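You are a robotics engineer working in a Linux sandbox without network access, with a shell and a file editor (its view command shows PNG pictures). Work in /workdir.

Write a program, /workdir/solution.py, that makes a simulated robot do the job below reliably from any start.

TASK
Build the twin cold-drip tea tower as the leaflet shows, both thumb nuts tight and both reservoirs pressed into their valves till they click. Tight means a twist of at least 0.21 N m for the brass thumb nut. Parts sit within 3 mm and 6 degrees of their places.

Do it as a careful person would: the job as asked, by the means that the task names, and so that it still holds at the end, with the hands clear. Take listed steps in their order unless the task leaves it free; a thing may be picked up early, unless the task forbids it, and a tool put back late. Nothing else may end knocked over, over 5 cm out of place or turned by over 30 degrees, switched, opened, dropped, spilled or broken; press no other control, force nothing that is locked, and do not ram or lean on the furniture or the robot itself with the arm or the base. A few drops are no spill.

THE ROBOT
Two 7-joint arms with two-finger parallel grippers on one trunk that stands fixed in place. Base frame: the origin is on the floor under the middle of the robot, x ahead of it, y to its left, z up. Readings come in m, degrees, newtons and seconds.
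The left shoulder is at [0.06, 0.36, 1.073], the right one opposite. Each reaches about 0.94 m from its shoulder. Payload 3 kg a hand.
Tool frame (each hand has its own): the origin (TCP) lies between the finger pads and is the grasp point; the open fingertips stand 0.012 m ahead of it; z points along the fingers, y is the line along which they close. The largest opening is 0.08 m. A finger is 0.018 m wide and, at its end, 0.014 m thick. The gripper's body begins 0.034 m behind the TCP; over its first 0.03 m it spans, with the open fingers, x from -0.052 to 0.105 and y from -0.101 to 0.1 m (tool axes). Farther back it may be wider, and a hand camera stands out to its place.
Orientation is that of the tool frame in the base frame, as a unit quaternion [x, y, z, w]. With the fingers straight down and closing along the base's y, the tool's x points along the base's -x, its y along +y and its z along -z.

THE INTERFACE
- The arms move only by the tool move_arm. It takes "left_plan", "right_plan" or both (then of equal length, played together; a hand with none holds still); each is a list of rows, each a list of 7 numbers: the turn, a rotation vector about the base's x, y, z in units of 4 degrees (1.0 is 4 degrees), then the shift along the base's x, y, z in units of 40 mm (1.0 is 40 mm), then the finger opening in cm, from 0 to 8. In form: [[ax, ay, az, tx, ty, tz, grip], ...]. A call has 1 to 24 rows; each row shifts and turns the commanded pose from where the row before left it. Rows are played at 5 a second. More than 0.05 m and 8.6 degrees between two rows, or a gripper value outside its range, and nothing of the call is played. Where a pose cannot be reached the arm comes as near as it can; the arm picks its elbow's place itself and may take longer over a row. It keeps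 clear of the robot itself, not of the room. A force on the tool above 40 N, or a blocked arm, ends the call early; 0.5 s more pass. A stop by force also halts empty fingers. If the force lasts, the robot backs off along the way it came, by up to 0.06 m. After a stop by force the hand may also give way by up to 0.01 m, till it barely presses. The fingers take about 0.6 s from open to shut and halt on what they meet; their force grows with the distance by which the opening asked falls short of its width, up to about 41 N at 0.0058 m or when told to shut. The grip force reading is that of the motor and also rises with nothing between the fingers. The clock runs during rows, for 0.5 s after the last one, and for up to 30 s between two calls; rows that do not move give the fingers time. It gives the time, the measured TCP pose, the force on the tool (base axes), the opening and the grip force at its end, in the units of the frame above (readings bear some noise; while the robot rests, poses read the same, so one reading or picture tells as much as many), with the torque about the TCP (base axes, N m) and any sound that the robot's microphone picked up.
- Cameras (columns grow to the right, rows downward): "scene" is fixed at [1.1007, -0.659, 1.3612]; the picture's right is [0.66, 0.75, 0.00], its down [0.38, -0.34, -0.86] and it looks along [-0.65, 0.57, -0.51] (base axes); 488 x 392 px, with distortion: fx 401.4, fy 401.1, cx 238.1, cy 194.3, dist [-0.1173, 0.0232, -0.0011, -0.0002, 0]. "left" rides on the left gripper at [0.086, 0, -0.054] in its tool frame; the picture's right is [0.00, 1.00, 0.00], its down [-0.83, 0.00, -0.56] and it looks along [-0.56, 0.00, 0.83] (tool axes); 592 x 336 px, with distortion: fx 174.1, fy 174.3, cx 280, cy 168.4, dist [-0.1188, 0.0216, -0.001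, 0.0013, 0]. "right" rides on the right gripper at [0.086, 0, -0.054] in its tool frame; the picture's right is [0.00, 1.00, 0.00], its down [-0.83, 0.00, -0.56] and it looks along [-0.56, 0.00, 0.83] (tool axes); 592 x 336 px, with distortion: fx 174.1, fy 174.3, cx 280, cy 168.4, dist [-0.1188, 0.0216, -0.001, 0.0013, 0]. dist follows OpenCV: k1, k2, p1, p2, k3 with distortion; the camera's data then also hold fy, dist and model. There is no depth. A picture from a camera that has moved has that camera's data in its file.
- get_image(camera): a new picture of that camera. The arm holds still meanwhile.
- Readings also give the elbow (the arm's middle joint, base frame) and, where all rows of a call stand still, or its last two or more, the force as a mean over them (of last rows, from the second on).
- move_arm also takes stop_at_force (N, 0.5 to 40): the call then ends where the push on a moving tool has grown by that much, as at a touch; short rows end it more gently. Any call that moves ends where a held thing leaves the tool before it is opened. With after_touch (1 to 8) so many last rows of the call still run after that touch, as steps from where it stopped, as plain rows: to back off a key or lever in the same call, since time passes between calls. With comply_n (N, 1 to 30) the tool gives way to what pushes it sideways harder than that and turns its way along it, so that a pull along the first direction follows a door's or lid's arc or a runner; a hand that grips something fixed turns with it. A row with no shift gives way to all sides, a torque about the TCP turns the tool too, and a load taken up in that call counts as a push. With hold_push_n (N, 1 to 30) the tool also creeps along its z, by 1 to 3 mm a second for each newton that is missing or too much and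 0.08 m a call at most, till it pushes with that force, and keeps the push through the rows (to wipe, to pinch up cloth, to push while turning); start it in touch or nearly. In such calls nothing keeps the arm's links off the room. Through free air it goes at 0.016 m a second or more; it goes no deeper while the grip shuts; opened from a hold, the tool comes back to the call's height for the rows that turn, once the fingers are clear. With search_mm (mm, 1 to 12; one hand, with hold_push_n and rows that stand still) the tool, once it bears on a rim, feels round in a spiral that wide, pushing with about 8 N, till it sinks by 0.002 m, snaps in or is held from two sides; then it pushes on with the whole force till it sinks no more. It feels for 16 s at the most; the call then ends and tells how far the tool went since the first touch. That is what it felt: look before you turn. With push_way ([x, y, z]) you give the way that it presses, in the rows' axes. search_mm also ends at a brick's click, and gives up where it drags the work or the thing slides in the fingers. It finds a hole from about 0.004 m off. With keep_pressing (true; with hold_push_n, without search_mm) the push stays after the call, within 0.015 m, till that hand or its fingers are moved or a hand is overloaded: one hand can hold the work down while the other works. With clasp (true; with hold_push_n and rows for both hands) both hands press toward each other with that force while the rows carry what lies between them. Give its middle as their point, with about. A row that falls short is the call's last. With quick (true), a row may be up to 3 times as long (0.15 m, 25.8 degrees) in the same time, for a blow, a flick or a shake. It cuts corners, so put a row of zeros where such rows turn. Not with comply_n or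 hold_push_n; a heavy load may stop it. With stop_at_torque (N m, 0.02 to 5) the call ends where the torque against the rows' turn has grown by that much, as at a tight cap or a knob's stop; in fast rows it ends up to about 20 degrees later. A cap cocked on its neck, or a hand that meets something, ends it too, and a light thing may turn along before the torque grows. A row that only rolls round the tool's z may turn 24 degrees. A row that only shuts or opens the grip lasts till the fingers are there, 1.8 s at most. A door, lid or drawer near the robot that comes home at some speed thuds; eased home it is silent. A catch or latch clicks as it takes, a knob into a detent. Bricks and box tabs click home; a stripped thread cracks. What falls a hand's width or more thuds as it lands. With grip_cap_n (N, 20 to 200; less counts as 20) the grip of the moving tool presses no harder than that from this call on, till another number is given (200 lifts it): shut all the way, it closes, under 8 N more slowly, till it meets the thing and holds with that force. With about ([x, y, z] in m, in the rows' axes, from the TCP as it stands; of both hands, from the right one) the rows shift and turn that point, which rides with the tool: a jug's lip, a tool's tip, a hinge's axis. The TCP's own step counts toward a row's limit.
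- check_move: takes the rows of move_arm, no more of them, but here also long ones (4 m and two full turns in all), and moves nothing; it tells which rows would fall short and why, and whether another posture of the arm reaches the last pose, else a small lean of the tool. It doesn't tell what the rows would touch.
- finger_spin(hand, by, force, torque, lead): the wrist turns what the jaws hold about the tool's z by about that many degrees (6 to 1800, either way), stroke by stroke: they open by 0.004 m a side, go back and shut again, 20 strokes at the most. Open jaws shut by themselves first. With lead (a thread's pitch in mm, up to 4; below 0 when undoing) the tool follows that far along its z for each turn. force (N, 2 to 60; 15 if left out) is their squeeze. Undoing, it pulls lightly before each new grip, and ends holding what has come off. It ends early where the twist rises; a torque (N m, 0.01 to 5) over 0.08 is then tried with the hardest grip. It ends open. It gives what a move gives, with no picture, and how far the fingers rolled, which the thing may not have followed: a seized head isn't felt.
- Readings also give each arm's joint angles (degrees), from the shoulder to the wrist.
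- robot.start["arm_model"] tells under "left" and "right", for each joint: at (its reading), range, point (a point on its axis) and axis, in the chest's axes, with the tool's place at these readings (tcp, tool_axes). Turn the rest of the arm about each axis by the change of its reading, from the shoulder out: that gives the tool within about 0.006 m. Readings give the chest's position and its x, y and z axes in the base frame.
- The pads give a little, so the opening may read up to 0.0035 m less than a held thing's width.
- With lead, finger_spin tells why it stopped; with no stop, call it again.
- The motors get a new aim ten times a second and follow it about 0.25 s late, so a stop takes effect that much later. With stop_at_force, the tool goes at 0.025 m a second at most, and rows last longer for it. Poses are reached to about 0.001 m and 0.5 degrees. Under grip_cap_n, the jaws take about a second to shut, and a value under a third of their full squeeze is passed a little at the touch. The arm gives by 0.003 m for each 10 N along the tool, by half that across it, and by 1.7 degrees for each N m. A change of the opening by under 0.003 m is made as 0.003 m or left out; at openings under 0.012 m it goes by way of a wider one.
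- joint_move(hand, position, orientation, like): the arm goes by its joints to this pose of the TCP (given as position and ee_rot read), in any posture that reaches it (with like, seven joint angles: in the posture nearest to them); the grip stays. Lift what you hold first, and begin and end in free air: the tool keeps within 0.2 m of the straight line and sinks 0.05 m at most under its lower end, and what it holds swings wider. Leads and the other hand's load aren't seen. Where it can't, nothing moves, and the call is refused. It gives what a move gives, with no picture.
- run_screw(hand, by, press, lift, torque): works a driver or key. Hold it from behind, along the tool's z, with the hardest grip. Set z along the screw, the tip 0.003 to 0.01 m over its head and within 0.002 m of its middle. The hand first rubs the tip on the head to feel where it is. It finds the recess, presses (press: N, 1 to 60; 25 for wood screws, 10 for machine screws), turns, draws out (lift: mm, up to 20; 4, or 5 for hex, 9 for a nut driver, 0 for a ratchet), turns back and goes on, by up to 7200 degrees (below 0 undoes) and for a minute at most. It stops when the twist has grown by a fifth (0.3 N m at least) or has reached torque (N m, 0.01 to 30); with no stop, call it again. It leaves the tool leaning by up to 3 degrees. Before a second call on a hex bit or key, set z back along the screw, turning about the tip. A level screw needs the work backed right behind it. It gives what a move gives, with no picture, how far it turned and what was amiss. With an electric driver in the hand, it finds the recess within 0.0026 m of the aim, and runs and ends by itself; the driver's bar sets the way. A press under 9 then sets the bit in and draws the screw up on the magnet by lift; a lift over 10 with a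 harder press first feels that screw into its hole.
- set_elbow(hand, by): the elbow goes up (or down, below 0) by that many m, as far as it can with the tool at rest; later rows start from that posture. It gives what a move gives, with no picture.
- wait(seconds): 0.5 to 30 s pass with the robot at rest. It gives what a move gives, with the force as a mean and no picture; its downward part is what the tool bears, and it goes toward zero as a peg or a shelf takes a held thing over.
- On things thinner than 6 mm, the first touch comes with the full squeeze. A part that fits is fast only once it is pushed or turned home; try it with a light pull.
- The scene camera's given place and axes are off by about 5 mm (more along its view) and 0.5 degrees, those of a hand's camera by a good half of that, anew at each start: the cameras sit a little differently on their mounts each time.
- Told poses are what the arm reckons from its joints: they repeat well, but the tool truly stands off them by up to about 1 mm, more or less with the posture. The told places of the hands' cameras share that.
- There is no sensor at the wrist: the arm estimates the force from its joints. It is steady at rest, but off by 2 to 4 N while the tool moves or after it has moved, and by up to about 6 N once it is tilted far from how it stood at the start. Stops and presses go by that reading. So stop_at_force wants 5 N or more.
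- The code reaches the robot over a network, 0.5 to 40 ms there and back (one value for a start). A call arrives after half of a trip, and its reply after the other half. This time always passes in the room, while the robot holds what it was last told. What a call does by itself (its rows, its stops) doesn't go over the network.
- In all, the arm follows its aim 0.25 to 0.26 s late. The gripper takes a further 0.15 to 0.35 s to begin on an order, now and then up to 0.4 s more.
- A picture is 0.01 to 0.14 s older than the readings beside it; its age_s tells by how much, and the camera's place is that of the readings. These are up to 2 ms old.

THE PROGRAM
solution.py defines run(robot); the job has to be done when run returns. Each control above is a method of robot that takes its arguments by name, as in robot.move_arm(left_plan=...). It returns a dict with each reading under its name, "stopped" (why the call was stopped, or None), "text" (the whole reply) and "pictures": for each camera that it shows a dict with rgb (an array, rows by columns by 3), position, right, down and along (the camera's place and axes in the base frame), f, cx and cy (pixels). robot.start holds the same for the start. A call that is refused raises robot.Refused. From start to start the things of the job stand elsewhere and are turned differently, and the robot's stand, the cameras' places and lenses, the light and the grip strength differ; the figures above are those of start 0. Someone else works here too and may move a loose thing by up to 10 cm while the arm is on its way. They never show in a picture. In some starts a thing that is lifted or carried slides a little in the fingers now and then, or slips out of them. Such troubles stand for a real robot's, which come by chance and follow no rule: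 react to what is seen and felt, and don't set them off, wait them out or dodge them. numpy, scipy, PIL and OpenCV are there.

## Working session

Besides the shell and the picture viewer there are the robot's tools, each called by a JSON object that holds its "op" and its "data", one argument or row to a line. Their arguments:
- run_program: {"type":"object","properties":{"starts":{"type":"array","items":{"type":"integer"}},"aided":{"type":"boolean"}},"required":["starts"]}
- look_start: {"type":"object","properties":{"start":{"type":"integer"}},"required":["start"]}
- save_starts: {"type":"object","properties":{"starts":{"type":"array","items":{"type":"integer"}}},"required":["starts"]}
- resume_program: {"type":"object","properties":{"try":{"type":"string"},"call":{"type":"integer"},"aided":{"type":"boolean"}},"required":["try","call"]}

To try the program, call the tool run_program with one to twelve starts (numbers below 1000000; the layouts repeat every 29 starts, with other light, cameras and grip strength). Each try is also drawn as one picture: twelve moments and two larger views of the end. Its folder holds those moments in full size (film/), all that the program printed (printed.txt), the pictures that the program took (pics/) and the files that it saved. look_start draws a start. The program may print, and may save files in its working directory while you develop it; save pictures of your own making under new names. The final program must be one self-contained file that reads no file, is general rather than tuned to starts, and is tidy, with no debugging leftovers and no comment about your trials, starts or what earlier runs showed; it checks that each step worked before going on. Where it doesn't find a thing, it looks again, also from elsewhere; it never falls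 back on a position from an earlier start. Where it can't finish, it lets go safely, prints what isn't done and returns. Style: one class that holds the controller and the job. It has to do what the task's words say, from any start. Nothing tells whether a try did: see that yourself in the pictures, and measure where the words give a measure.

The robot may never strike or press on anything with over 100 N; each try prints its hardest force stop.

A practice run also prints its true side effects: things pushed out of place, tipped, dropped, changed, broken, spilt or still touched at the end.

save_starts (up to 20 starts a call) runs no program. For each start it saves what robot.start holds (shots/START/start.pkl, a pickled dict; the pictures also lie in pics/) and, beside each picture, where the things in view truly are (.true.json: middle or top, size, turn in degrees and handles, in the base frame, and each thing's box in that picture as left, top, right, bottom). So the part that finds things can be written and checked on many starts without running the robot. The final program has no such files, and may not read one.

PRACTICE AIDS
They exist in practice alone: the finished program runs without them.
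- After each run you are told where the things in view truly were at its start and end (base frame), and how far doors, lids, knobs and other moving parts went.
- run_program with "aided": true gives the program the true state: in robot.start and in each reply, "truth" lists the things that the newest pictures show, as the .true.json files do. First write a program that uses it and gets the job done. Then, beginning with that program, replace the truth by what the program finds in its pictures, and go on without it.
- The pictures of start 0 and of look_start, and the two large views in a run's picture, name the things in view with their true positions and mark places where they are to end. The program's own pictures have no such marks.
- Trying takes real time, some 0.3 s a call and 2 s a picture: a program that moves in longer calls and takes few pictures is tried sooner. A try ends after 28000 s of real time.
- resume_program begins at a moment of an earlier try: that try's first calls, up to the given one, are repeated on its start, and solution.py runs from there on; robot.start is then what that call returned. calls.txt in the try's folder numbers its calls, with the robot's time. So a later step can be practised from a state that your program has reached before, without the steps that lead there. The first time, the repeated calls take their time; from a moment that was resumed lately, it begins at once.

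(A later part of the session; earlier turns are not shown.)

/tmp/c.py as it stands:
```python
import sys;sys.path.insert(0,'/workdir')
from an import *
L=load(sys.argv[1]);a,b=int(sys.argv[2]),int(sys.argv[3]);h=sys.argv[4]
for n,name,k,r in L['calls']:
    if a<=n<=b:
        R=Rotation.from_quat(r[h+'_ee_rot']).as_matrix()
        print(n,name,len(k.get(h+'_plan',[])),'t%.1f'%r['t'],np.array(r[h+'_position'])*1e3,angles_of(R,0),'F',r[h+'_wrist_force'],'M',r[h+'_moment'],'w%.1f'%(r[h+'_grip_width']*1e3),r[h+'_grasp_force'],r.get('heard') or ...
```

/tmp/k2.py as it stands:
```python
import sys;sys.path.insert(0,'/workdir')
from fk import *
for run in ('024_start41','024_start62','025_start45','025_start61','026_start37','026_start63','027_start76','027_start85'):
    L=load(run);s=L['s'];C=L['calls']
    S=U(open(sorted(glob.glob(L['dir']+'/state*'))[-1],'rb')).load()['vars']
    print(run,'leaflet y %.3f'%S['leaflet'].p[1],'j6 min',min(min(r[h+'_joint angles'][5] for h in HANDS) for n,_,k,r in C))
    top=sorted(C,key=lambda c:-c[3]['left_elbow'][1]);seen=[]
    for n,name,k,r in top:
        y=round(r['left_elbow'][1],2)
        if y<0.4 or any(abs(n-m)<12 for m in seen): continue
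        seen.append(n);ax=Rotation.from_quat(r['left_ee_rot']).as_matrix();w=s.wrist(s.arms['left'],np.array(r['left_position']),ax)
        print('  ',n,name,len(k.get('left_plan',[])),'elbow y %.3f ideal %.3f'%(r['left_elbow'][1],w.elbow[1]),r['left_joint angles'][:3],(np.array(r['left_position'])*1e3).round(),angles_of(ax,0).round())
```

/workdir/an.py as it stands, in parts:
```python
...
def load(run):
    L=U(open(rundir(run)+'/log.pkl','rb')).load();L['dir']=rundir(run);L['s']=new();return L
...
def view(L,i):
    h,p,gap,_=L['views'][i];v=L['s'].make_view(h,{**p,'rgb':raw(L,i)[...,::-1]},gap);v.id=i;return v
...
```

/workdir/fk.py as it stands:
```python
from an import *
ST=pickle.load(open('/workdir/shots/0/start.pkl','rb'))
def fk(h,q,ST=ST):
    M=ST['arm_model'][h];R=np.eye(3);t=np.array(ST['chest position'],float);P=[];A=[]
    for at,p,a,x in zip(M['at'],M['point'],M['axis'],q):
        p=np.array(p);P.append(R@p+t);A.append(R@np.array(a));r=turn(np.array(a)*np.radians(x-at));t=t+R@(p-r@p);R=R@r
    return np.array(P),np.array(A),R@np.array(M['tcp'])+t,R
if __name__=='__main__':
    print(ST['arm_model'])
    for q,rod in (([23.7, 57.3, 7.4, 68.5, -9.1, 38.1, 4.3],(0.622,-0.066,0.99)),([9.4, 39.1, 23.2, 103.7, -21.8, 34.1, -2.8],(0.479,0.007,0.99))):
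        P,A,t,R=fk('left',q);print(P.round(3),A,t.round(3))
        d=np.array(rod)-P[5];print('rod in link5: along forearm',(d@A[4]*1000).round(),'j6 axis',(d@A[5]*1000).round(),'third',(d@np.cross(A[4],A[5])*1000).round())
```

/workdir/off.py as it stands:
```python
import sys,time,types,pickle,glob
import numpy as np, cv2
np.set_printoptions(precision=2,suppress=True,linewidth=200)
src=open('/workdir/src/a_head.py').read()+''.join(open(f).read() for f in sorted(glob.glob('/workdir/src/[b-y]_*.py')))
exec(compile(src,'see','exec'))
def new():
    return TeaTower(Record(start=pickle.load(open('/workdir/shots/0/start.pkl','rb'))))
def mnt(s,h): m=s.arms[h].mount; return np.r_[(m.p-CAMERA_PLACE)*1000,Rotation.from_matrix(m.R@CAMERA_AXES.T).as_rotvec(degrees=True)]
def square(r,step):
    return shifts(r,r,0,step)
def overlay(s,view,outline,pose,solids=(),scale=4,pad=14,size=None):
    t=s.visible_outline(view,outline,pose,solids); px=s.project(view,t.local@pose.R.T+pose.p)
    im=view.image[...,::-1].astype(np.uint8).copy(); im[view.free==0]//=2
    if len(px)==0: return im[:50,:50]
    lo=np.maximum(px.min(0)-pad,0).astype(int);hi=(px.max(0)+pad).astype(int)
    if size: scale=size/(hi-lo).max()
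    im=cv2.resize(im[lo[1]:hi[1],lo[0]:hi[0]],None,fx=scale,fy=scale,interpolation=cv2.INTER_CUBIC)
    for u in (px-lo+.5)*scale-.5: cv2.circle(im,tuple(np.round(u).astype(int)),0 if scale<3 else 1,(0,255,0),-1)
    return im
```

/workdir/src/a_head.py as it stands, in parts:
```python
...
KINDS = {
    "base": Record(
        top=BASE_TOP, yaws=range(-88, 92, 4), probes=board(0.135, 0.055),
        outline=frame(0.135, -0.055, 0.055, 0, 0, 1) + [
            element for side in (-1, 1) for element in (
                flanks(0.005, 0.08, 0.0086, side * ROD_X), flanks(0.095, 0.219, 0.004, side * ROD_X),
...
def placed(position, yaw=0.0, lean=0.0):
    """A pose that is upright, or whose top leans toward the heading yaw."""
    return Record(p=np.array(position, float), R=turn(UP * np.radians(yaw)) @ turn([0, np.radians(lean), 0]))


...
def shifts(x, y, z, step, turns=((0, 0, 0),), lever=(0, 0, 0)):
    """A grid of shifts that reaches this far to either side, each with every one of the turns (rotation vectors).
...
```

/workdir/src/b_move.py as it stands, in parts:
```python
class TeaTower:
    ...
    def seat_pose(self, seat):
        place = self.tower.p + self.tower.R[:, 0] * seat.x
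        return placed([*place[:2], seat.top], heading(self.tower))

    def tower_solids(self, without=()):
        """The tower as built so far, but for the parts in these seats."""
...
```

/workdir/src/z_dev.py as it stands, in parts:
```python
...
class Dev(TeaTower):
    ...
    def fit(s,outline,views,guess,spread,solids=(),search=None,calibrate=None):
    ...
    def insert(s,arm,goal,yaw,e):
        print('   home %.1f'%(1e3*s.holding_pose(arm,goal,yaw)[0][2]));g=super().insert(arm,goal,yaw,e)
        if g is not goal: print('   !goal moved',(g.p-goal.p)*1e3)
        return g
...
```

View /workdir/runs/028_start68/film.png

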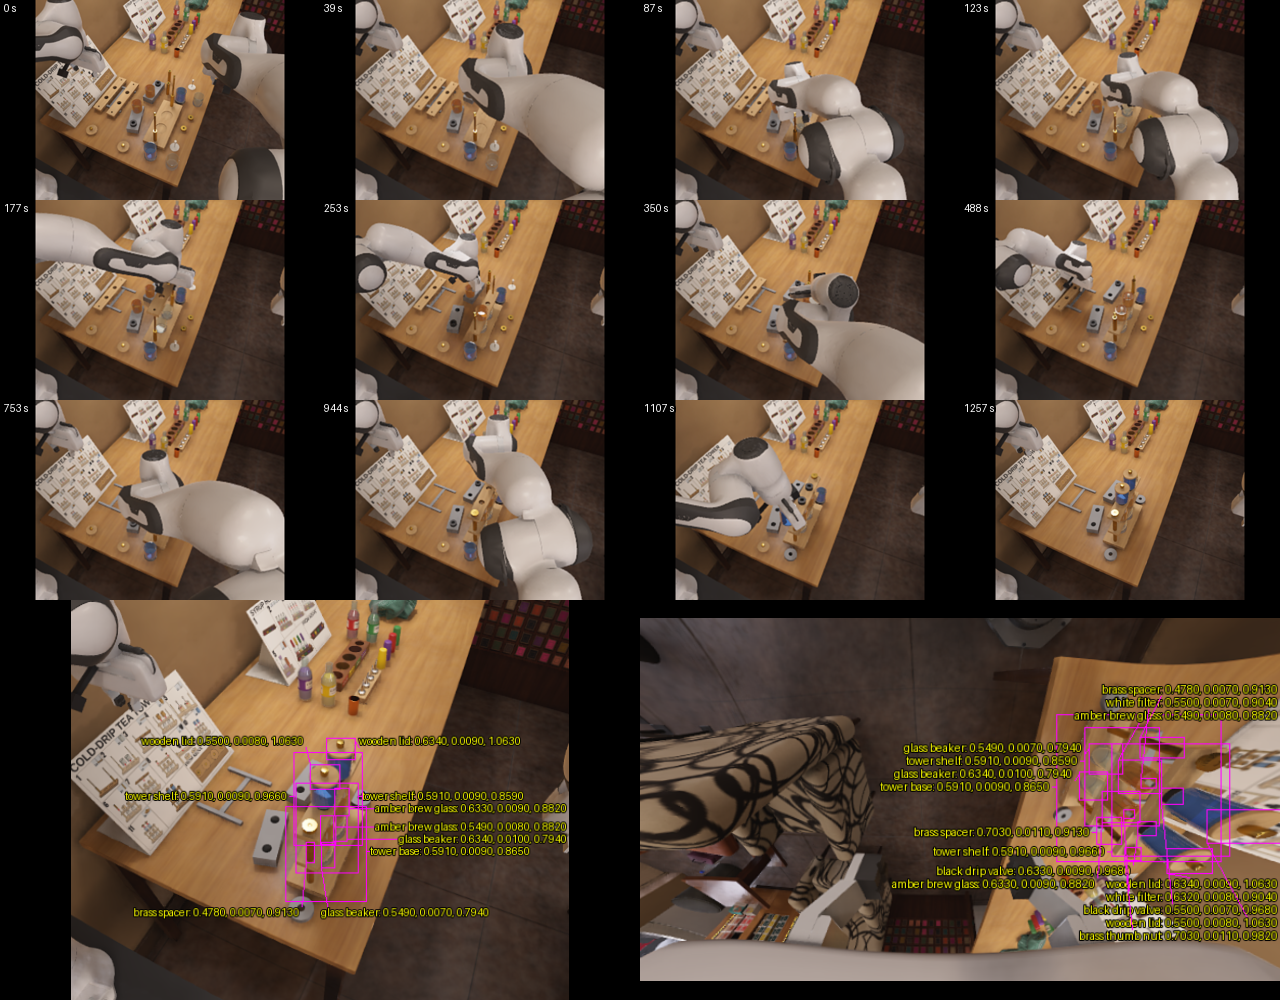

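```bash
cd /workdir; sed -n '/FIT #4[0-9]* nut/,/NUT short 2.1/p' runs/028_start72/printed.txt | grep -v 'check_grip\|is_there' | cut -c1-200; python /tmp/c.py 028_start72 448 460 right | cut -c1-250; sed -i "s/for run in (.*):/for run in sys.argv[1:]:/" /tmp/k2.py; python /tmp/k2.py 028_start68 028_start72
```

```text
 FIT #423 nut -0.112
   grip #426 [ 0.2 -0.   2.5] tilt 0.3 w28.0 true-belief [-113.1 -338.1  367.7] tilt 0
   grip #428 [ 0.2 -0.   2.5] tilt 0.1 w28.0 true-belief [-114.1 -238.   365.2] tilt 0
     find_tower   #428 p [510.5 -65.4 767.3] d [-0.7  0.4  1.3] [-0.03  0.01  0.01] q0.69 n591
     aim          #428 p [398.4 -65.6 990.6] d [-0.2  0.   0.6] [-0. -0. -0.] q0.72 n32
   grip #431 [ 0.2 -0.   2.5] tilt 0.1 w28.0 true-belief [-143.9 -290.1  367.3] tilt 0
     aim          #431 p [398.3 -65.7 990.7] d [-0.2 -0.1  0.7] [-0. -0.  0.] q0.69 n47
   grip #433 [ 0.2 -0.   2.5] tilt 0.1 w28.0 true-belief [-151.3 -289.9  350.4] tilt 0
     aim          #433 p [398.4 -65.6 990.6] d [-0.2 -0.   0.6] [ 0. -0.  0.] q0.70 n65
   home 1001.9
   lower #435 1012.9->989.9 at 1008.6 TOUCH F [-1.3, 0.7, 0.3] M [-0.35, -0.09, 0.2] w28.0
   #437 move_arm: the right tool went since the first touch: [0.0, 0.0, 0.0] | stopped in row 2 (right hand): it sank and bears again, or is held from two sides; the commanded pose is now the measured
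   grip #438 [ 0.2 -0.   2.5] tilt 0.2 w28.0 true-belief [-154.9 -290.4  338.6] tilt 0
   lower #440 1003.2->989.9 at 1002.2 TOUCH F [-2.9, -0.4, 1.6] M [-0.13, -0.41, 0.14] w28.0
   !goal moved [-0.38 -0.    0.  ]
   fingers 39.0 -> 38.9 gf 0.1
     inspect      #444 p [398.4 -65.2 999.5] d [0.5 0.4 0. ] [ 0.01 -0.   -0.  ] q0.90 n77
TAKE #444 t642 real1232 nut right [ 399.  -66. 1000.] tilt 0 along 0 aside 0 roll 0 yaws 41 41 gap 6.0 
     approach.locate #446 p [398.8 -65.6 999.6] d [ 0.3 -0.1  0.1] [ 0. -0.  0.] q0.90 n51
     approach.locate #448 p [398.4 -65.3 999.7] d [-0.4  0.3  0.1] [ 0. -0.  0.] q0.90 n133
   lower #450 1028.7->998.7 at 998.3  F [-2.8, -0.5, 0.8] M [-0.1, -0.24, 0.1] w49.0
   #452 finger_spin: fingers rolled: 1040.0 | strokes: 7
   #454 finger_spin: fingers rolled: 900.0 | strokes: 6
   #456 finger_spin: fingers rolled: 255.0 | strokes: 4 | stopped: the twist at the wrist rose to the torque asked for
   fingers 49.0 -> 49.3 gf 0.1
   fingers 0.0 -> 28.0 gf 40.9
   fingers 39.0 -> 38.9 gf 0.1
  TWIST 0.32 [0.08, 0.0, 0.04, 0.07, 0.0, 0.03, -0.03, -0.01, 0.25, 0.34, 0.35, 0.02] [28.0, 28.0, 28.0, 28.0, 38.9]
  NUT short 4.1 z 993.6 True
   fingers 39.0 -> 38.9 gf 0.0
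TAKE #471 t836 real1664 nut right [ 800. -100.  757.] tilt 32 along 0 aside 0 roll 0 yaws -93 28 gap 7.4 
   untwist #474 right [0.2, 43.0, 19.9, 67.7, 19.4, 62.6, 98.8] -> [8.6, 42.3, 6.8, 66.1, 28.9, 65.4, 95.2] [0.329, -0.31, 1.2521]
     approach.locate #476 p [ 801.5 -102.   756.9] d [ 1.5 -2.  -0.1] [-0.  0.  0.] q0.96 n45
     approach.locate #478 p [ 801.2 -102.   757.3] d [-0.2  0.   0.4] [ 0.  0. -0.] q0.82 n109
   lower #480 789.2->759.2 at 758.6  F [-1.0, -1.2, -0.3] M [-0.06, -0.12, -0.05] w49.0
   fingers 0.0 -> 28.6 gf 40.9
     grip         #483 p [ 0.7 -0.   2. ] d [ 0.1 -0.  -0.2] [ 0.   -0.01  0.  ] q0.82 n76
   lower #484 758.7->793.7 at 794.2  F [-1.3, -0.8, 2.5] M [-0.21, -0.1, -0.32] w28.6
 FIT #484 nut 0.112
   grip #487 [ 0.7 -0.   2. ] tilt 0.1 w28.3 true-belief [ 1.2 -0.3  1.8] tilt 0
   grip #489 [ 0.7 -0.   2. ] tilt 0.2 w28.3 true-belief [0.5 0.  1.1] tilt 0
     find_tower   #489 p [511.1 -65.7 766.6] d [ 0.6 -0.2  0.6] [-0.02  0.   -0.32] q0.72 n509
     aim          #489 p [623.3 -66.3 990. ] d [ 0.2 -0.1  0. ] [ 0. -0.  0.] q0.77 n16
   grip #492 [ 0.7 -0.   2. ] tilt 0.2 w28.3 true-belief [ 1.6 -0.5  1. ] tilt 0
     aim          #492 p [623.3 -66.3 990. ] d [ 0.2 -0.1  0. ] [ 0. -0.  0.] q0.77 n16
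   grip #494 [ 0.7 -0.   2. ] tilt 0.0 w28.3 true-belief [ 0.2 -0.   1.1] tilt 0
     aim          #494 p [623.3 -66.3 990. ] d [ 0.2 -0.1  0. ] [ 0. -0.  0.] q0.77 n16
   home 1000.8
   lower #496 1011.8->988.8 at 1000.2 TOUCH F [-2.1, -1.1, 1.6] M [0.2, 0.03, -0.08] w28.3
   fingers 39.0 -> 39.2 gf 0.0
     inspect      #500 p [622.9 -66.2 999.2] d [-0.4  0.1 -0.3] [ 0. -0. -0.] q0.83 n62
TAKE #500 t875 real1725 nut right [ 623.  -66. 1000.] tilt 0 along 0 aside 0 roll 0 yaws 28 28 gap 6.0 
     approach.locate #502 p [622.4 -66.7 999.6] d [-0.6 -0.6  0.1] [-0. -0.  0.] q0.84 n49
     approach.locate #504 p [622.4 -66.4 999.5] d [-0.   0.3 -0.1] [-0.  0.  0.] q0.88 n130
   lower #506 1028.5->998.5 at 998.9  F [-1.4, 0.5, 1.0] M [-0.22, -0.17, 0.02] w49.3
   #508 finger_spin: fingers rolled: 1000.0 | strokes: 7
   #510 finger_spin: fingers rolled: 900.0 | strokes: 6
   #512 finger_spin: fingers rolled: 313.0 | strokes: 4 | stopped: the twist at the wrist rose to the torque asked for
   fingers 49.0 -> 49.6 gf 0.1
   fingers 0.0 -> 28.0 gf 41.0
   fingers 39.0 -> 39.2 gf 0.0
  TWIST 0.50 [-0.01, 0.09, 0.08, -0.09, 0.11, -0.03, 0.02, 0.16, 0.48, 0.55, 0.06] [28.0, 28.0, 28.0, 39.2]
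  NUT short 2.1 z 991.8 True
449 move_arm 1 t647.3 [ 398.8  -65.9 1027.8] [41.33 -0.12  0.32] F [-2.9, -0.1, -0.4] M [-0.03, -0.2, 0.15] w49.0 0.0  
450 move_arm 6 t649.0 [398.8 -66.2 998.1] [41.33 -0.12  0.32] F [-2.8, -0.5, 0.8] M [-0.1, -0.24, 0.1] w49.0 0.1  
452 finger_spin 0 t717.7 [398.1 -65.8 996.4] [-99.65   0.39   0.78] F [-2.0, -0.3, 1.5] M [-0.05, -0.18, -0.05] w44.2 0.0  
454 finger_spin 0 t782.8 [398.1 -66.2 993.6] [-99.82   0.24  -0.1 ] F [-0.9, -0.8, 1.7] M [-0.05, 0.03, -0.12] w44.2 0.1  
456 finger_spin 0 t821.5 [398.3 -65.9 993.5] [45.8  0.   0. ] F [-1.2, 1.2, 0.7] M [-0.22, -0.08, 0.07] w44.2 0.0  the twist at the wrist rose to the torque asked for
458 move_arm 3 t823.0 [398.3 -65.9 993.5] [45.8  0.   0. ] F [-1.1, 1.3, 0.6] M [-0.23, -0.08, 0.08] w49.3 0.1  
459 move_arm 1 t823.8 [398.3 -65.9 993.6] [52.21  0.    0.  ] F [-1.9, 1.1, 2.0] M [-0.09, -0.31, 0.0] w49.3 0.0  
460 move_arm 2 t824.7 [398.3 -66.  993.5] [51.34  0.    0.  ] F [-3.0, -0.1, 1.7] M [0.0, -0.36, 0.04] w49.3 0.1  
028_start68 leaflet y 0.411 j6 min -14.4
   588 move_arm 4 elbow y 0.400 ideal 0.358 [15.2, -28.1, -13.9] [ 471.  371. 1180.] [ 0. -0. -0.]
   387 move_arm 4 elbow y 0.395 ideal 0.358 [13.4, -27.9, -12.3] [ 470.  371. 1181.] [ 0.  0. -0.]
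028_start72 leaflet y 0.304 j6 min -1.2
   619 move_arm 4 elbow y 0.412 ideal 0.375 [36.7, -24.0, -15.9] [ 469.  224. 1156.] [-15.   0.  -1.]
   410 move_arm 4 elbow y 0.408 ideal 0.358 [19.0, -28.4, -16.5] [ 470.  368. 1180.] [-0. -0. -0.]
   229 move_arm 4 elbow y 0.396 ideal 0.374 [29.3, -22.9, -9.7] [ 470.  223. 1132.] [-14.  -0.  -0.]
```

```bash
cd /workdir; export OMP_NUM_THREADS=1; cat fk.py | head -40; cat an.py | head -40; ls runs/028_start72 | head -50; ls runs/028_start72/pics | sed -n 150,170p
```

```text
from an import *
ST=pickle.load(open('/workdir/shots/0/start.pkl','rb'))
def fk(h,q,ST=ST):
    M=ST['arm_model'][h];R=np.eye(3);t=np.array(ST['chest position'],float);P=[];A=[]
    for at,p,a,x in zip(M['at'],M['point'],M['axis'],q):
        p=np.array(p);P.append(R@p+t);A.append(R@np.array(a));r=turn(np.array(a)*np.radians(x-at));t=t+R@(p-r@p);R=R@r
    return np.array(P),np.array(A),R@np.array(M['tcp'])+t,R
if __name__=='__main__':
    print(ST['arm_model'])
    for q,rod in (([23.7, 57.3, 7.4, 68.5, -9.1, 38.1, 4.3],(0.622,-0.066,0.99)),([9.4, 39.1, 23.2, 103.7, -21.8, 34.1, -2.8],(0.479,0.007,0.99))):
        P,A,t,R=fk('left',q);print(P.round(3),A,t.round(3))
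        d=np.array(rod)-P[5];print('rod in link5: along forearm',(d@A[4]*1000).round(),'j6 axis',(d@A[5]*1000).round(),'third',(d@np.cross(A[4],A[5])*1000).round())
from off import *
import off,json,os
from vw import mont,hs,vs
class U(pickle.Unpickler):
    def find_class(s,m,n):
        return getattr(off,n) if m.startswith('<') else super().find_class(m,n)
def rundir(run): return glob.glob(f'/workdir/runs/{run}*')[0]
def load(run):
    L=U(open(rundir(run)+'/log.pkl','rb')).load();L['dir']=rundir(run);L['s']=new();return L
def picfile(L,i):
    if 'files' not in L:
        L['files']={}
        J=[(f,np.array(json.load(open(f))['position'])) for f in sorted(glob.glob(L['dir']+'/pics/*.json'),key=lambda f:(int(os.path.basename(f).split('_')[0]),f)) if not f.endswith('true.json') and not os.path.basename(f).startswith('000')]
        k=0
        for j in sorted(L['views']):
            while np.abs(J[k][1]-L['views'][j][1]['position']).max()>1e-4 or L['views'][j][0] not in J[k][0]: k+=1
            L['files'][j]=J[k][0][:-5]+'.png';k+=1
    return L['files'][i]
def raw(L,i): return cv2.imread(picfile(L,i))
def view(L,i):
    h,p,gap,_=L['views'][i];v=L['s'].make_view(h,{**p,'rgb':raw(L,i)[...,::-1]},gap);v.id=i;return v
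def views_of(L,f):
    for h,m in f['mounts'].items(): L['s'].arms[h].mount=Record(p=m.p.copy(),R=m.R.copy())
    V=[]
    for i,p,R,ld in f['views']:
        v=view(L,i);v.p,v.R,v.load=p,R,ld;V.append(v)
    return V
def fits(L,by=None,i=None): return [f for f in L['log'] if f['what']=='fit' and (by is None or f['by'].startswith(by)) and (i is None or f['views'][-1][0]==i)]
def show(L,f,size=400,only=None):
    V=views_of(L,f)
    return [overlay(L['s'],v,f['outline'],f['result'],f['solids'],size=size) for v in (V if only is None else V[-only:])]
calls.txt
film
film.png
log.pkl
pics
printed.txt
solution.py
state_000.pkl
state_043.pkl
state_062.pkl
state_075.pkl
state_089.pkl
state_101.pkl
state_117.pkl
state_133.pkl
state_168.pkl
state_180.pkl
state_197.pkl
state_209.pkl
state_226.pkl
state_243.pkl
state_261.pkl
state_273.pkl
state_290.pkl
state_302.pkl
state_322.pkl
state_334.pkl
state_354.pkl
state_368.pkl
state_407.pkl
state_423.pkl
state_444.pkl
state_471.pkl
state_484.pkl
state_500.pkl
state_526.pkl
state_541.pkl
state_559.pkl
state_571.pkl
state_588.pkl
state_601.pkl
state_617.pkl
state_633.pkl
state_648.pkl
state_659.pkl
state_673.pkl
state_686.pkl
state_702.pkl
276_right.png
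280_right.json
280_right.png
284_right.json
284_right.png
286_right.json
286_right.png
296_right.json
296_right.png
300_right.json
300_right.png
302_right.json
302_right.png
306_right.json
306_right.png
308_right.json
308_right.png
312_right.json
312_right.png
315_right.json
315_right.png
```

```bash
cd /workdir; export OMP_NUM_THREADS=1; cat > /tmp/n1.py <<'EOF'
import sys;sys.path.insert(0,'/workdir')
from an import *
for run in sys.argv[1:]:
    L=load(run);s=L['s'];looks=[e for e in L['log'] if e['what']=='look']
    for e in looks:
        if e['by']!='tighten': continue
        h=L['views'][e['id']][0];s.arms[h].mount=e['mount'];s.tower=e['tower'];s.seats=e['seats']
        v=view(L,e['id']);seat=min((x for x in s.seats if x.kind=='nut'),key=lambda x:np.linalg.norm(s.seat_pose(x).p-v.p))
        g=placed([*v.p[:2],0.994],0)
        r=s.fit(KINDS['nut'].outline,[v],g,[0.0007,0.0007,0.01,0.1,0.1,0.1],s.tower_solids([seat]),shifts(0,0,0.007,0.0005))
        print(run,e['id'],'tool z %.1f'%(v.p[2]*1e3),'nut',(r.p*1e3).round(1),'q%.2f n%d'%(r.quality,r.support))
EOF
python /tmp/n1.py 028_start72 028_start68 027_start76 025_start45 025_start61
```

```text
028_start72 453 tool z 996.4 nut [398.3 -65.1 996.2] q0.88 n94
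028_start72 455 tool z 993.8 nut [398.3 -65.1 993.2] q0.85 n89
028_start72 457 tool z 993.6 nut [398.1 -65.2 992.1] q0.73 n79
028_start72 509 tool z 995.2 nut [622.2 -66.2 996.7] q0.93 n95
028_start72 511 tool z 993.2 nut [622.3 -66.1 993.6] q0.86 n89
028_start72 513 tool z 991.8 nut [622.4 -66.5 992.2] q0.70 n72
028_start68 424 tool z 993.6 nut [478.6   5.5 995.5] q0.86 n107
028_start68 426 tool z 989.5 nut [478.3   6.2 992.5] q0.77 n90
028_start68 428 tool z 988.5 nut [478.7   6.1 991.2] q0.79 n92
028_start68 479 tool z 994.2 nut [702.6  10.2 995.6] q0.83 n97
028_start68 481 tool z 989.9 nut [702.5  10.1 992.2] q0.84 n95
028_start68 483 tool z 989.9 nut [703.    9.6 991.3] q0.81 n100
027_start76 609 tool z 993.6 nut [685.7   3.5 994.8] q0.92 n102
027_start76 611 tool z 990.5 nut [685.9   3.  991.5] q0.86 n105
027_start76 613 tool z 990.0 nut [684.6   2.9 990.8] q0.69 n78
027_start76 674 tool z 993.2 nut [462.7 -22.2 994.9] q0.82 n96
027_start76 676 tool z 989.7 nut [462.2 -22.1 991.9] q0.78 n87
027_start76 678 tool z 988.5 nut [462.5 -22.5 990.7] q0.76 n85
025_start45 420 tool z 995.0 nut [498.8 -65.4 995.9] q0.80 n90
025_start45 422 tool z 991.0 nut [499.  -65.5 992.5] q0.70 n83
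025_start45 424 tool z 989.7 nut [498.4 -65.7 991.8] q0.73 n80
025_start45 474 tool z 994.3 nut [723.4 -66.  995.7] q0.91 n104
025_start45 476 tool z 992.2 nut [723.4 -65.7 992.9] q0.89 n103
025_start45 478 tool z 991.0 nut [722.3 -66.2 991.6] q0.65 n73
025_start61 437 tool z 995.1 nut [490.9 -70.  996.1] q0.85 n97
025_start61 439 tool z 992.2 nut [490.9 -70.2 992.9] q0.84 n91
025_start61 441 tool z 991.0 nut [490.5 -70.5 991.9] q0.65 n71
025_start61 491 tool z 993.9 nut [714.1 -91.4 995.7] q0.88 n96
025_start61 493 tool z 990.6 nut [714.4 -91.5 992.8] q0.89 n104
025_start61 495 tool z 989.4 nut [714.6 -91.5 991.7] q0.79 n89
```

{"op": "run_program", "data": {
  "starts": [65,73,84,78],
  "aided": true
}}

```text
start 65: the program ran to its end; ended at 750 s after 453 calls; force stops 1, the hardest at 40 N; side effects: none; picture: runs/029_start65/film.png
truly, at the start (base frame, m): tower base middle [0.518, -0.054, 0.865], turned -3.0 degrees; tower shelf middle [0.848, 0.095, 0.747], turned -113.0 degrees; glass beaker middle [0.316, -0.196, 0.773], turned -139.0 degrees; amber brew glass middle [0.513, 0.057, 0.791], turned -6.0 degrees; white filter middle [0.496, -0.186, 0.772], turned 173.0 degrees; brass spacer middle [0.693, -0.016, 0.786], turned 8.0 degrees; black drip valve middle [0.423, 0.066, 0.77], turned -6.0 degrees; wooden lid middle [0.324, 0.067, 0.754], turned 38.0 degrees; tower shelf middle [0.576, 0.253, 0.759], turned -3.0 degrees; glass beaker middle [0.788, -0.094, 0.773], turned 87.0 degrees; amber brew glass middle [0.615, 0.065, 0.791], turned -4.0 degrees; white filter middle [0.651, -0.206, 0.772], turned -53.0 degrees; brass spacer middle [0.741, -0.023, 0.786], turned -15.0 degrees; black drip valve middle [0.704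, 0.058, 0.77], turned -4.0 degrees; wooden lid middle [0.384, 0.189, 0.754], turned 1.0 degrees; brass thumb nut middle [0.804, -0.19, 0.748], turned 30.0 degrees
truly, at the end (base frame, m): tower base middle [0.518, -0.054, 0.865], turned -3.0 degrees; tower shelf middle [0.848, 0.095, 0.747], turned -113.0 degrees; glass beaker middle [0.476, -0.052, 0.794], turned -159.0 degrees; amber brew glass middle [0.514, 0.059, 0.801], turned 120.0 degrees; white filter middle [0.496, -0.186, 0.772], turned 173.0 degrees; brass spacer middle [0.693, -0.016, 0.786], turned 8.0 degrees; black drip valve middle [0.423, 0.066, 0.77], turned -6.0 degrees; wooden lid middle [0.324, 0.067, 0.754], turned 38.0 degrees; tower shelf middle [0.518, -0.055, 0.859], turned -3.0 degrees; glass beaker middle [0.56, -0.055, 0.794], turned 83.0 degrees; amber brew glass middle [0.476, -0.054, 0.882], turned -1.0 degrees; white filter middle [0.651, -0.206, 0.772], turned -53.0 degrees; brass spacer middle [0.741, -0.023, 0.786], turned -15.0 degrees; black drip valve middle [0.704, 0.058, 0.77], turned -4.0 degrees; wooden lid middle [0.384, 0.189, 0.754], turned 1.0 degrees; brass thumb nut middle [0.804, -0.19, 0.748], turned 30.0 degrees
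,74|0.38)
 mount left [0.59 3.18 1.23] [ 0.16 -0.11 -0.14]
 mount right [-0.43 -0.09 -1.47] [ 0.06 -0.08 -0.09]
TAKE #411 t659 real1331 brew glass right [523.  74. 832.] tilt 0 along 0 aside 0 roll 0 yaws 43 31 gap 19.5 
   untwist #416 right [6.3, 21.5, 42.0, 101.1, -16.5, 63.4, 10.3] -> [32.5, 17.0, 11.8, 101.3, -3.6, 62.3, 2.1] [0.1941, -0.2551, 1.352]
     approach.locate #418 p [523.1  63.7 831.8] d [  0.5 -10.1  -0.1] [ 0. -0. -0.] q0.28 n46
Setback: the brew glass is not where it was.
     find_tower   #436 p [517.9 -55.4 766. ] d [-0.  -0.1  0. ] [ 0.04  0.02 -0.03] q0.81 n1967
     find_tower   #436 p [520.   -6.2 765.6] d [-2.  -0.2 -0.4] [ 0.    0.   -1.02] q0.24 n617
     find_tower   #436 p [814.  103.6 765.9] d [-8.  -2.4 -0.1] [0.   0.   0.02] q0.16 n435
     find_tower   #436 p [872.   95.8 765.8] d [ 8.   5.8 -0.2] [-0.    0.   -0.58] q0.16 n363
SURVEY #436 tower [517.9 -55.4 766. ] -2.66 lid(384,188|0.81) lid(324,66|0.84) rese(301,-90|0.75) rese(708,-107|0.56) valv(704,58|0.90) valv(423,65|0.81) nut(568,-193|0.91) nut(804,-191|0.87) shel(848,94|0.96) spac(741,-24|0.88) spac(693,-17|0.84) filt(651,-208|0.92) filt(496,-188|0.86) brew(500,62|0.33)
 mount left [0.59 3.18 1.23] [ 0.16 -0.11 -0.14]
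 mount right [-0.43 -0.09 -1.47] [ 0.06 -0.08 -0.09]
TAKE #436 t708 real1417 brew glass left [500.  62. 832.] tilt 0 along 0 aside 0 roll 0 yaws -58 -40 gap 20.6 
   untwist #439 left [-1.9, 26.4, 25.0, 87.5, -12.0, 68.4, 5.8] -> [14.5, 24.9, 4.9, 86.7, -2.3, 68.8, 0.5] [0.2589, 0.3009, 1.3251]
     approach.locate #443 p [509.5  68.2 832.5] d [9.1 5.8 0.3] [-0. -0. -0.] q0.36 n59
     is_there     #443 p [509.8  67.8 832.7] d [ 0.3 -0.3  0.2] [ 0. -0. -0.] q0.35 n57
     approach.locate #445 p [513.4  71.5 831.7] d [ 4.   3.3 -0.8] [-0.    0.01  0.  ] q0.33 n147
     is_there     #445 p [513.5  71.3 831.4] d [ 0.1 -0.2 -0.4] [-0.    0.01  0.  ] q0.33 n92
   lower #447 854.7->824.7 at 824.9  F [-1.0, -0.7, -0.1] M [-0.04, -0.14, 0.26] w74.0
     is_there     #448 p [513.4  71.8 831.8] d [-0.   0.3  0.1] [ 0.01 -0.01 -0.  ] q0.19 n64
Setback: the brew glass is not between the fingers.
Not done: a brew glass is not fitted; a filter is not fitted; a filter is not fitted; a spacer is not fitted; a spacer is not fitted; a shelf is not fitted; a nut is not fitted; a nut is not fitted; a valve is not fitted; a valve is not fitted; a reservoir is not fitted; a reservoir is not fitted; a lid is not fitted; a lid is not fitted.
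END #453 t750 real1469 filled 4

start 73: the program ran to its end; ended at 1320 s after 737 calls; force stops 0; side effects: none; picture: runs/029_start73/film.png
truly, at the start (base frame, m): tower base middle [0.521, -0.07, 0.865], turned -5.0 degrees; tower shelf middle [0.853, 0.098, 0.747], turned 100.0 degrees; glass beaker middle [0.268, -0.197, 0.773], turned -116.0 degrees; amber brew glass middle [0.532, 0.048, 0.791], turned -10.0 degrees; white filter middle [0.359, -0.212, 0.772], turned -18.0 degrees; brass spacer middle [0.693, -0.006, 0.786], turned -10.0 degrees; black drip valve middle [0.443, 0.063, 0.77], turned -10.0 degrees; wooden lid middle [0.404, 0.181, 0.754], turned 3.0 degrees; tower shelf middle [0.59, 0.238, 0.759], turned -2.0 degrees; glass beaker middle [0.712, -0.215, 0.773], turned -134.0 degrees; amber brew glass middle [0.617, 0.054, 0.791], turned 0.0 degrees; white filter middle [0.629, -0.226, 0.772], turned 107.0 degrees; brass spacer middle [0.76, -0.011, 0.786], turned -10.0 degrees; black drip valve middle [0.707, 0.054, 0.77], turned 0.0 degrees; wooden lid middle [0.287, 0.061, 0.754], turned -110.0 degrees; brass thumb nut middle [0.422, -0.217, 0.748], turned -107.0 degrees
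truly, at the end (base frame, m): tower base middle [0.521, -0.07, 0.865], turned -5.0 degrees; tower shelf middle [0.521, -0.07, 0.966], turned -5.0 degrees; glass beaker middle [0.48, -0.067, 0.794], turned -121.0 degrees; amber brew glass middle [0.563, -0.075, 0.882], turned 11.0 degrees; white filter middle [0.563, -0.074, 0.904], turned -14.0 degrees; brass spacer middle [0.632, -0.079, 0.913], turned -48.0 degrees; black drip valve middle [0.48, -0.066, 0.968], turned 0.0 degrees; wooden lid middle [0.48, -0.066, 1.063], turned -15.0 degrees; tower shelf middle [0.521, -0.07, 0.859], turned -5.0 degrees; glass beaker middle [0.564, -0.073, 0.794], turned 71.0 degrees; amber brew glass middle [0.48, -0.068, 0.882], turned 0.0 degrees; white filter middle [0.479, -0.069, 0.904], turned 124.0 degrees; brass spacer middle [0.409, -0.06, 0.913], turned 21.0 degrees; black drip valve middle [0.564, -0.074, 0.968], turned -51.0 degrees; wooden lid middle [0.564, -0.074, 1.063], turned -142.0 degrees; brass thumb nut middle [0.633, -0.08, 0.982], turned -134.0 degrees
9, 76.9, -7.8] [-0.0061, -0.3608, 1.3931]
     approach.locate #708 p [404.9 180.  766.1] d [ 0.2  0.  -0.6] [ 0. -0.  0.] q0.85 n76
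     is_there     #708 p [405.  180.  765.6] d [ 0.1 -0.1 -0.5] [ 0. -0.  0.] q0.86 n74
     approach.locate #710 p [405.1 180.2 765.8] d [ 0.2  0.2 -0.2] [ 0.02 -0.01 -0.  ] q0.74 n183
     is_there     #710 p [405.3 180.3 765.6] d [ 0.2  0.1 -0.2] [ 0.01 -0.   -0.  ] q0.67 n111
   lower #712 797.8->767.8 at 767.4  F [-1.6, 0.0, 0.4] M [0.06, -0.18, -0.05] w35.3
     is_there     #713 p [405.6 180.6 766.2] d [0.5 0.4 0.4] [0.01 0.01 0.  ] q0.64 n104
   fingers 0.0 -> 14.8 gf 28.0
     grip         #715 p [-0.   0.3  2.1] d [-0.4  0.3 -0.4] [0.02 0.01 0.01] q0.71 n101
   lower #716 768.1->803.1 at 802.6  F [-2.1, -0.2, -1.7] M [0.17, -0.34, -0.18] w14.8
 FIT #716 lid -0.042
     check_grip   #720 p [-0.   0.4  2.1] d [-0.  0. -0.] [ 0. -0.  0.] q0.84 n109
     check_grip   #720 p [-0.   0.4  2. ] d [ 0.   0.  -0.1] [0.   0.11 0.  ] q0.86 n112
   grip #720 [-0.   0.3  2.1] tilt 0.3 w14.8 true-belief [ 2.6 -0.3 -1.9] tilt 1
     find_tower   #720 p [522.6 -70.6 766.1] d [-0.2  0.5  0.1] [-0.    0.03  0.23] q0.78 n285
     aim          #720 p [ 480.9  -66.9 1055.9] d [0.1 0.1 0.4] [-0.  0.  0.] q0.97 n176
   untwist #722 left [30.6, 19.8, 18.5, 81.8, -5.5, 95.3, 3.8] -> [41.2, 18.7, 5.3, 82.2, -1.7, 95.0, 1.2] [0.1901, 0.2362, 1.3464]
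     check_grip   #724 p [-0.   0.4  2.1] d [-0.  0. -0.] [-0. -0. -0.] q0.88 n112
     check_grip   #724 p [-0.   0.4  2. ] d [-0.   0.1 -0.2] [0.   0.22 0.  ] q0.88 n115
   grip #724 [-0.   0.3  2.1] tilt 0.1 w14.8 true-belief [ 1.5 -0.2 -1.6] tilt 0
     aim          #724 p [ 480.9  -66.8 1056.1] d [0.1 0.2 0.6] [ 0.  0. -0.] q0.87 n259
     check_grip   #726 p [-0.   0.4  2.1] d [-0.  0. -0.] [ 0. -0.  0.] q0.84 n110
     check_grip   #726 p [-0.1  0.4  2.1] d [-0.1  0.  -0.1] [0.   0.03 0.  ] q0.84 n111
   grip #726 [-0.   0.3  2.1] tilt 0.0 w14.8 true-belief [ 2.  -0.6 -1.5] tilt 0
     aim          #726 p [ 480.9  -66.8 1056.3] d [0.1 0.2 0.8] [ 0. -0.  0.] q0.83 n327
   home 1077.6
   lower #728 1088.6->1065.6 at 1076.8 TOUCH F [-1.3, -0.6, 0.0] M [0.03, -0.35, -0.01] w14.8
   fingers 25.0 -> 24.8 gf 0.0
     inspect      #732 p [ 480.9  -66.2 1075.1] d [-0.1  0.6 -0.4] [-0.    0.01 -0.  ] q0.76 n113
   untwist #736 left [19.5, -28.6, -17.4, 129.8, -8.0, 77.9, 6.0] -> [1.6, -27.0, -2.5, 129.8, -1.0, 77.4, -0.4] [-0.0101, 0.3659, 1.3921]
The tower is built.
END #737 t1320 real3138 filled 18

start 84: the program ran to its end; ended at 1311 s after 692 calls; force stops 0; side effects: none; picture: runs/029_start84/film.png
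truly, at the start (base frame, m): tower base middle [0.559, -0.006, 0.865], turned -3.0 degrees; tower shelf middle [0.669, 0.208, 0.759], turned -3.0 degrees; glass beaker middle [0.517, -0.12, 0.773], turned -168.0 degrees; amber brew glass middle [0.569, 0.107, 0.791], turned 1.0 degrees; white filter middle [0.349, 0.022, 0.772], turned -155.0 degrees; brass spacer middle [0.737, 0.033, 0.786], turned -16.0 degrees; black drip valve middle [0.479, 0.106, 0.77], turned 1.0 degrees; wooden lid middle [0.466, 0.212, 0.754], turned 116.0 degrees; tower shelf middle [0.673, 0.294, 0.759], turned -3.0 degrees; glass beaker middle [0.755, -0.15, 0.773], turned -93.0 degrees; amber brew glass middle [0.674, 0.112, 0.791], turned 3.0 degrees; white filter middle [0.683, -0.154, 0.772], turned 98.0 degrees; brass spacer middle [0.817, -0.08, 0.786], turned -22.0 degrees; black drip valve middle [0.764, 0.117, 0.77], turned 3.0 degrees; wooden lid middle [0.366, 0.152, 0.754], turned -51.0 degrees; brass thumb nut middle [0.596, -0.108, 0.748], turned -156.0 degrees
truly, at the end (base frame, m): tower base middle [0.559, -0.006, 0.865], turned -3.0 degrees; tower shelf middle [0.559, -0.006, 0.859], turned 177.0 degrees; glass beaker middle [0.517, -0.004, 0.794], turned -146.0 degrees; amber brew glass middle [0.602, -0.008, 0.882], turned 25.0 degrees; white filter middle [0.517, -0.004, 0.904], turned -145.0 degrees; brass spacer middle [0.67, -0.011, 0.913], turned 58.0 degrees; black drip valve middle [0.518, -0.005, 0.968], turned 25.0 degrees; wooden lid middle [0.6, -0.008, 1.063], turned 102.0 degrees; tower shelf middle [0.559, -0.006, 0.966], turned -3.0 degrees; glass beaker middle [0.601, -0.008, 0.794], turned 87.0 degrees; amber brew glass middle [0.518,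 -0.004, 0.882], turned 18.0 degrees; white filter middle [0.601, -0.009, 0.904], turned 105.0 degrees; brass spacer middle [0.446, -0.001, 0.913], turned -47.0 degrees; black drip valve middle [0.6, -0.008, 0.968], turned 61.0 degrees; wooden lid middle [0.517, -0.005, 1.063], turned -55.0 degrees; brass thumb nut middle [0.447, -0.001, 0.982], turned 105.0 degrees
 -34 -39 gap 11.2 
     approach.locate #663 p [366.  151.1 767.1] d [ 0.2  0.3 -0.4] [ 0. -0. -0.] q0.89 n74
     is_there     #663 p [366.1 151.  766.7] d [ 0.1 -0.  -0.4] [ 0. -0. -0.] q0.90 n75
     approach.locate #665 p [366.1 151.  766.6] d [ 0.  -0.1 -0.5] [ 0.01 -0.01 -0.  ] q0.77 n171
     is_there     #665 p [366.2 151.  766.1] d [ 0.1 -0.  -0.6] [-0.   -0.01 -0.  ] q0.67 n95
   lower #667 799.2->769.2 at 768.7  F [-1.5, -0.1, -0.1] M [-0.06, -0.2, -0.05] w34.8
     is_there     #668 p [366.5 151.  766.5] d [ 0.4 -0.  -0.1] [ 0.    0.01 -0.  ] q0.60 n93
   fingers 0.0 -> 14.6 gf 30.9
     grip         #670 p [-0.   0.4  2.5] d [-0.4  0.4 -0.4] [-0.01  0.04 -0.  ] q0.64 n81
   lower #671 769.2->804.2 at 804.6  F [-0.6, -0.2, -1.4] M [-0.01, 0.05, -0.03] w14.6
 FIT #671 lid -0.042
     check_grip   #675 p [-0.   0.4  2.5] d [ 0. -0.  0.] [0. 0. 0.] q0.77 n89
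     check_grip   #675 p [-0.3  0.3  2.9] d [-0.2 -0.   0.3] [0.01 0.11 0.  ] q0.77 n87
   grip #675 [-0.   0.4  2.5] tilt 0.3 w14.6 true-belief [ 0.5  0.5 -1.6] tilt 1
     find_tower   #675 p [559.2  -7.1 766.6] d [ 1.3 -0.9  0.6] [0.02 0.02 0.1 ] q0.76 n198
     aim          #675 p [ 517.4   -5.4 1055.8] d [ 0.2 -0.2  0.3] [-0. -0. -0.] q0.93 n121
   untwist #677 left [24.3, 24.5, 18.7, 74.8, -5.5, 106.2, 4.1] -> [34.9, 23.2, 4.8, 75.4, -1.2, 105.9, 1.1] [0.2202, 0.2399, 1.3311]
     check_grip   #679 p [-0.1  0.3  2.5] d [-0. -0.  0.] [ 0. -0.  0.] q0.80 n91
     check_grip   #679 p [-0.3  0.3  3.3] d [-0.3 -0.   0.8] [ 0.   -1.12  0.  ] q0.81 n96
   grip #679 [-0.   0.4  2.5] tilt 0.2 w14.6 true-belief [ 0.6  0.2 -1.4] tilt 0
     aim          #679 p [ 517.4   -5.4 1056.2] d [ 0.2 -0.2  0.7] [ 0.02  0.01 -0.  ] q0.88 n181
     check_grip   #681 p [-0.1  0.4  2.5] d [-0. -0. -0.] [ 0. -0.  0.] q0.66 n77
     check_grip   #681 p [-0.5  0.4  3.5] d [-0.5  0.   1. ] [-0.   -1.48 -0.  ] q0.78 n89
   grip #681 [-0.   0.4  2.5] tilt 0.0 w14.6 true-belief [ 0.7  0.4 -1.5] tilt 0
     aim          #681 p [ 517.4   -5.3 1056.3] d [ 0.2 -0.2  0.8] [ 0.02  0.   -0.  ] q0.88 n211
   home 1077.8
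   lower #683 1088.8->1065.8 at 1077.8 TOUCH F [-0.1, -0.7, 0.7] M [-0.05, -0.02, 0.12] w14.6
   fingers 25.0 -> 24.4 gf 0.1
     inspect      #687 p [ 516.7   -5.7 1075.2] d [-0.7 -0.3 -0.3] [-0.01  0.    0.  ] q0.66 n80
   untwist #691 left [14.4, -27.7, -13.0, 129.7, -6.1, 77.5, 3.8] -> [0.7, -27.0, -1.6, 129.8, -0.9, 77.3, -0.6] [-0.0102, 0.3629, 1.392]
The tower is built.
END #692 t1311 real3026 filled 18

start 78: the program ran to its end; ended at 1297 s after 735 calls; force stops 0; side effects: none; picture: runs/029_start78/film.png
truly, at the start (base frame, m): tower base middle [0.527, -0.071, 0.865], turned -3.0 degrees; tower shelf middle [0.623, 0.173, 0.759], turned 0.0 degrees; glass beaker middle [0.321, -0.192, 0.773], turned -145.0 degrees; amber brew glass middle [0.516, 0.062, 0.791], turned -1.0 degrees; white filter middle [0.436, -0.188, 0.772], turned 1.0 degrees; brass spacer middle [0.695, -0.036, 0.786], turned 8.0 degrees; black drip valve middle [0.426, 0.064, 0.77], turned -1.0 degrees; wooden lid middle [0.411, 0.187, 0.754], turned 68.0 degrees; tower shelf middle [0.624, 0.259, 0.759], turned 0.0 degrees; glass beaker middle [0.843, 0.039, 0.773], turned -9.0 degrees; amber brew glass middle [0.606, 0.047, 0.791], turned 6.0 degrees; white filter middle [0.853, -0.148, 0.772], turned -139.0 degrees; brass spacer middle [0.775, -0.075, 0.786], turned -14.0 degrees; black drip valve middle [0.695, 0.057, 0.77], turned 6.0 degrees; wooden lid middle [0.316, 0.211, 0.754], turned -13.0 degrees; brass thumb nut middle [0.496, -0.189, 0.748], turned 114.0 degrees
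truly, at the end (base frame, m): tower base middle [0.526, -0.07, 0.865], turned -2.0 degrees; tower shelf middle [0.527, -0.07, 0.859], turned -3.0 degrees; glass beaker middle [0.485, -0.069, 0.794], turned -163.0 degrees; amber brew glass middle [0.484, -0.069, 0.882], turned -1.0 degrees; white filter middle [0.484, -0.069, 0.904], turned -8.0 degrees; brass spacer middle [0.414, -0.066, 0.913], turned 54.0 degrees; black drip valve middle [0.568, -0.072, 0.968], turned -9.0 degrees; wooden lid middle [0.568, -0.073, 1.063], turned 54.0 degrees; tower shelf middle [0.527, -0.07, 0.966], turned -2.0 degrees; glass beaker middle [0.567, -0.072, 0.794], turned -15.0 degrees; amber brew glass middle [0.568, -0.073, 0.882], turned 96.0 degrees; white filter middle [0.567, -0.073, 0.904], turned -160.0 degrees; brass spacer middle [0.638, -0.075, 0.913], turned -105.0 degrees; black drip valve middle [0.485, -0.069, 0.968], turned -56.0 degrees; wooden lid middle [0.485, -0.069, 1.063], turned -52.0 degrees; brass thumb nut middle [0.414, -0.066, 0.982], turned 83.0 degrees
ower #698 1087.6->1064.6 at 1076.0 TOUCH F [1.4, 0.6, 0.6] M [-0.01, -0.08, 0.08] w14.8
   fingers 25.0 -> 24.9 gf 0.0
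     inspect      #702 p [ 569.   -71.7 1075.3] d [-0.  -0.3 -0.2] [-0.    0.02 -0.  ] q0.79 n124
TAKE #702 t1257 real2900 lid left [317. 211. 766.] tilt 32 along 0 aside 0 roll 0 yaws -6 -45 gap 11.4 
     approach.locate #707 p [316.8 210.9 765.8] d [-0.2  0.2 -0.3] [ 0. -0. -0.] q0.92 n77
     is_there     #707 p [316.8 210.9 765.5] d [ 0.  -0.  -0.3] [ 0. -0. -0.] q0.92 n76
     approach.locate #709 p [316.6 211.2 766.1] d [-0.2  0.3  0.3] [ 0. -0. -0.] q0.79 n152
     is_there     #709 p [316.6 211.3 765.8] d [ 0.1  0.1 -0.3] [ 0.  0. -0.] q0.75 n77
   lower #711 799.0->769.0 at 768.3  F [0.3, -0.2, -1.5] M [0.01, -0.14, 0.05] w34.8
     is_there     #712 p [316.6 211.6 765.7] d [ 0.1  0.4 -0.4] [ 0. -0.  0.] q0.73 n96
   fingers 0.0 -> 14.8 gf 25.7
     grip         #714 p [ 0.  -0.   3.4] d [-0.1 -0.   0. ] [-0.   -0.02 -0.  ] q0.65 n67
   lower #715 768.9->803.9 at 804.6  F [-1.4, 0.5, -2.2] M [0.0, -0.24, -0.12] w14.8
 FIT #715 lid -0.042
     check_grip   #720 p [0.  0.  3.3] d [-0.  0. -0.] [-0. -0. -0.] q0.51 n52
     check_grip   #720 p [-1.2 -0.1  4.1] d [-1.2 -0.   0.8] [0.   0.08 0.  ] q0.61 n52
   grip #720 [ 0.  -0.   3.4] tilt 0.1 w14.8 true-belief [ 1.  -1.4 -2.2] tilt 0
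     find_tower   #720 p [527.6 -70.  766.2] d [0.4 0.1 0.2] [ 0.01  0.01 -0.28] q0.71 n184
     aim          #720 p [ 485.9  -68.6 1055.6] d [ 0.3 -0.2  0.1] [-0.  0.  0.] q0.93 n76
     check_grip   #723 p [-0.   0.   3.3] d [-0.   0.1 -0. ] [-0. -0. -0.] q0.50 n48
     check_grip   #723 p [-1.4 -0.1  4.9] d [-1.4 -0.1  1.5] [ 0.01 -1.29  0.  ] q0.74 n63
   !SLID #723 [-1.4 -0.1  4.9] tilt 1.4 w14.8 true-belief [ 3.3 -1.3 -2.8] tilt 0
     aim          #723 p [ 485.9  -68.6 1055.9] d [ 0.3 -0.2  0.4] [ 0.02  0.01 -0.  ] q0.88 n101
     check_grip   #725 p [-1.5 -0.1  4.8] d [-0. -0. -0.] [ 0. -0.  0.] q0.72 n60
     check_grip   #725 p [-1.7 -0.2  4.5] d [-0.3 -0.1 -0.4] [0.01 0.89 0.  ] q0.75 n58
   grip #725 [-1.4 -0.1  4.9] tilt 0.2 w14.8 true-belief [ 2.4 -0.9 -3.6] tilt 1
     aim          #725 p [ 485.9  -68.6 1055.9] d [ 0.3 -0.2  0.4] [ 0.02  0.01 -0.  ] q0.88 n112
   home 1080.3
   lower #727 1091.3->1068.3 at 1077.6 TOUCH F [1.7, -0.3, -2.6] M [0.15, 0.12, 0.01] w14.8
   fingers 25.0 -> 24.6 gf 0.0
     inspect      #731 p [ 486.5  -68.3 1075.3] d [ 0.6  0.2 -0.2] [ 0.  0. -0.] q0.66 n65
The tower is built.
END #735 t1297 real2974 filled 18
```

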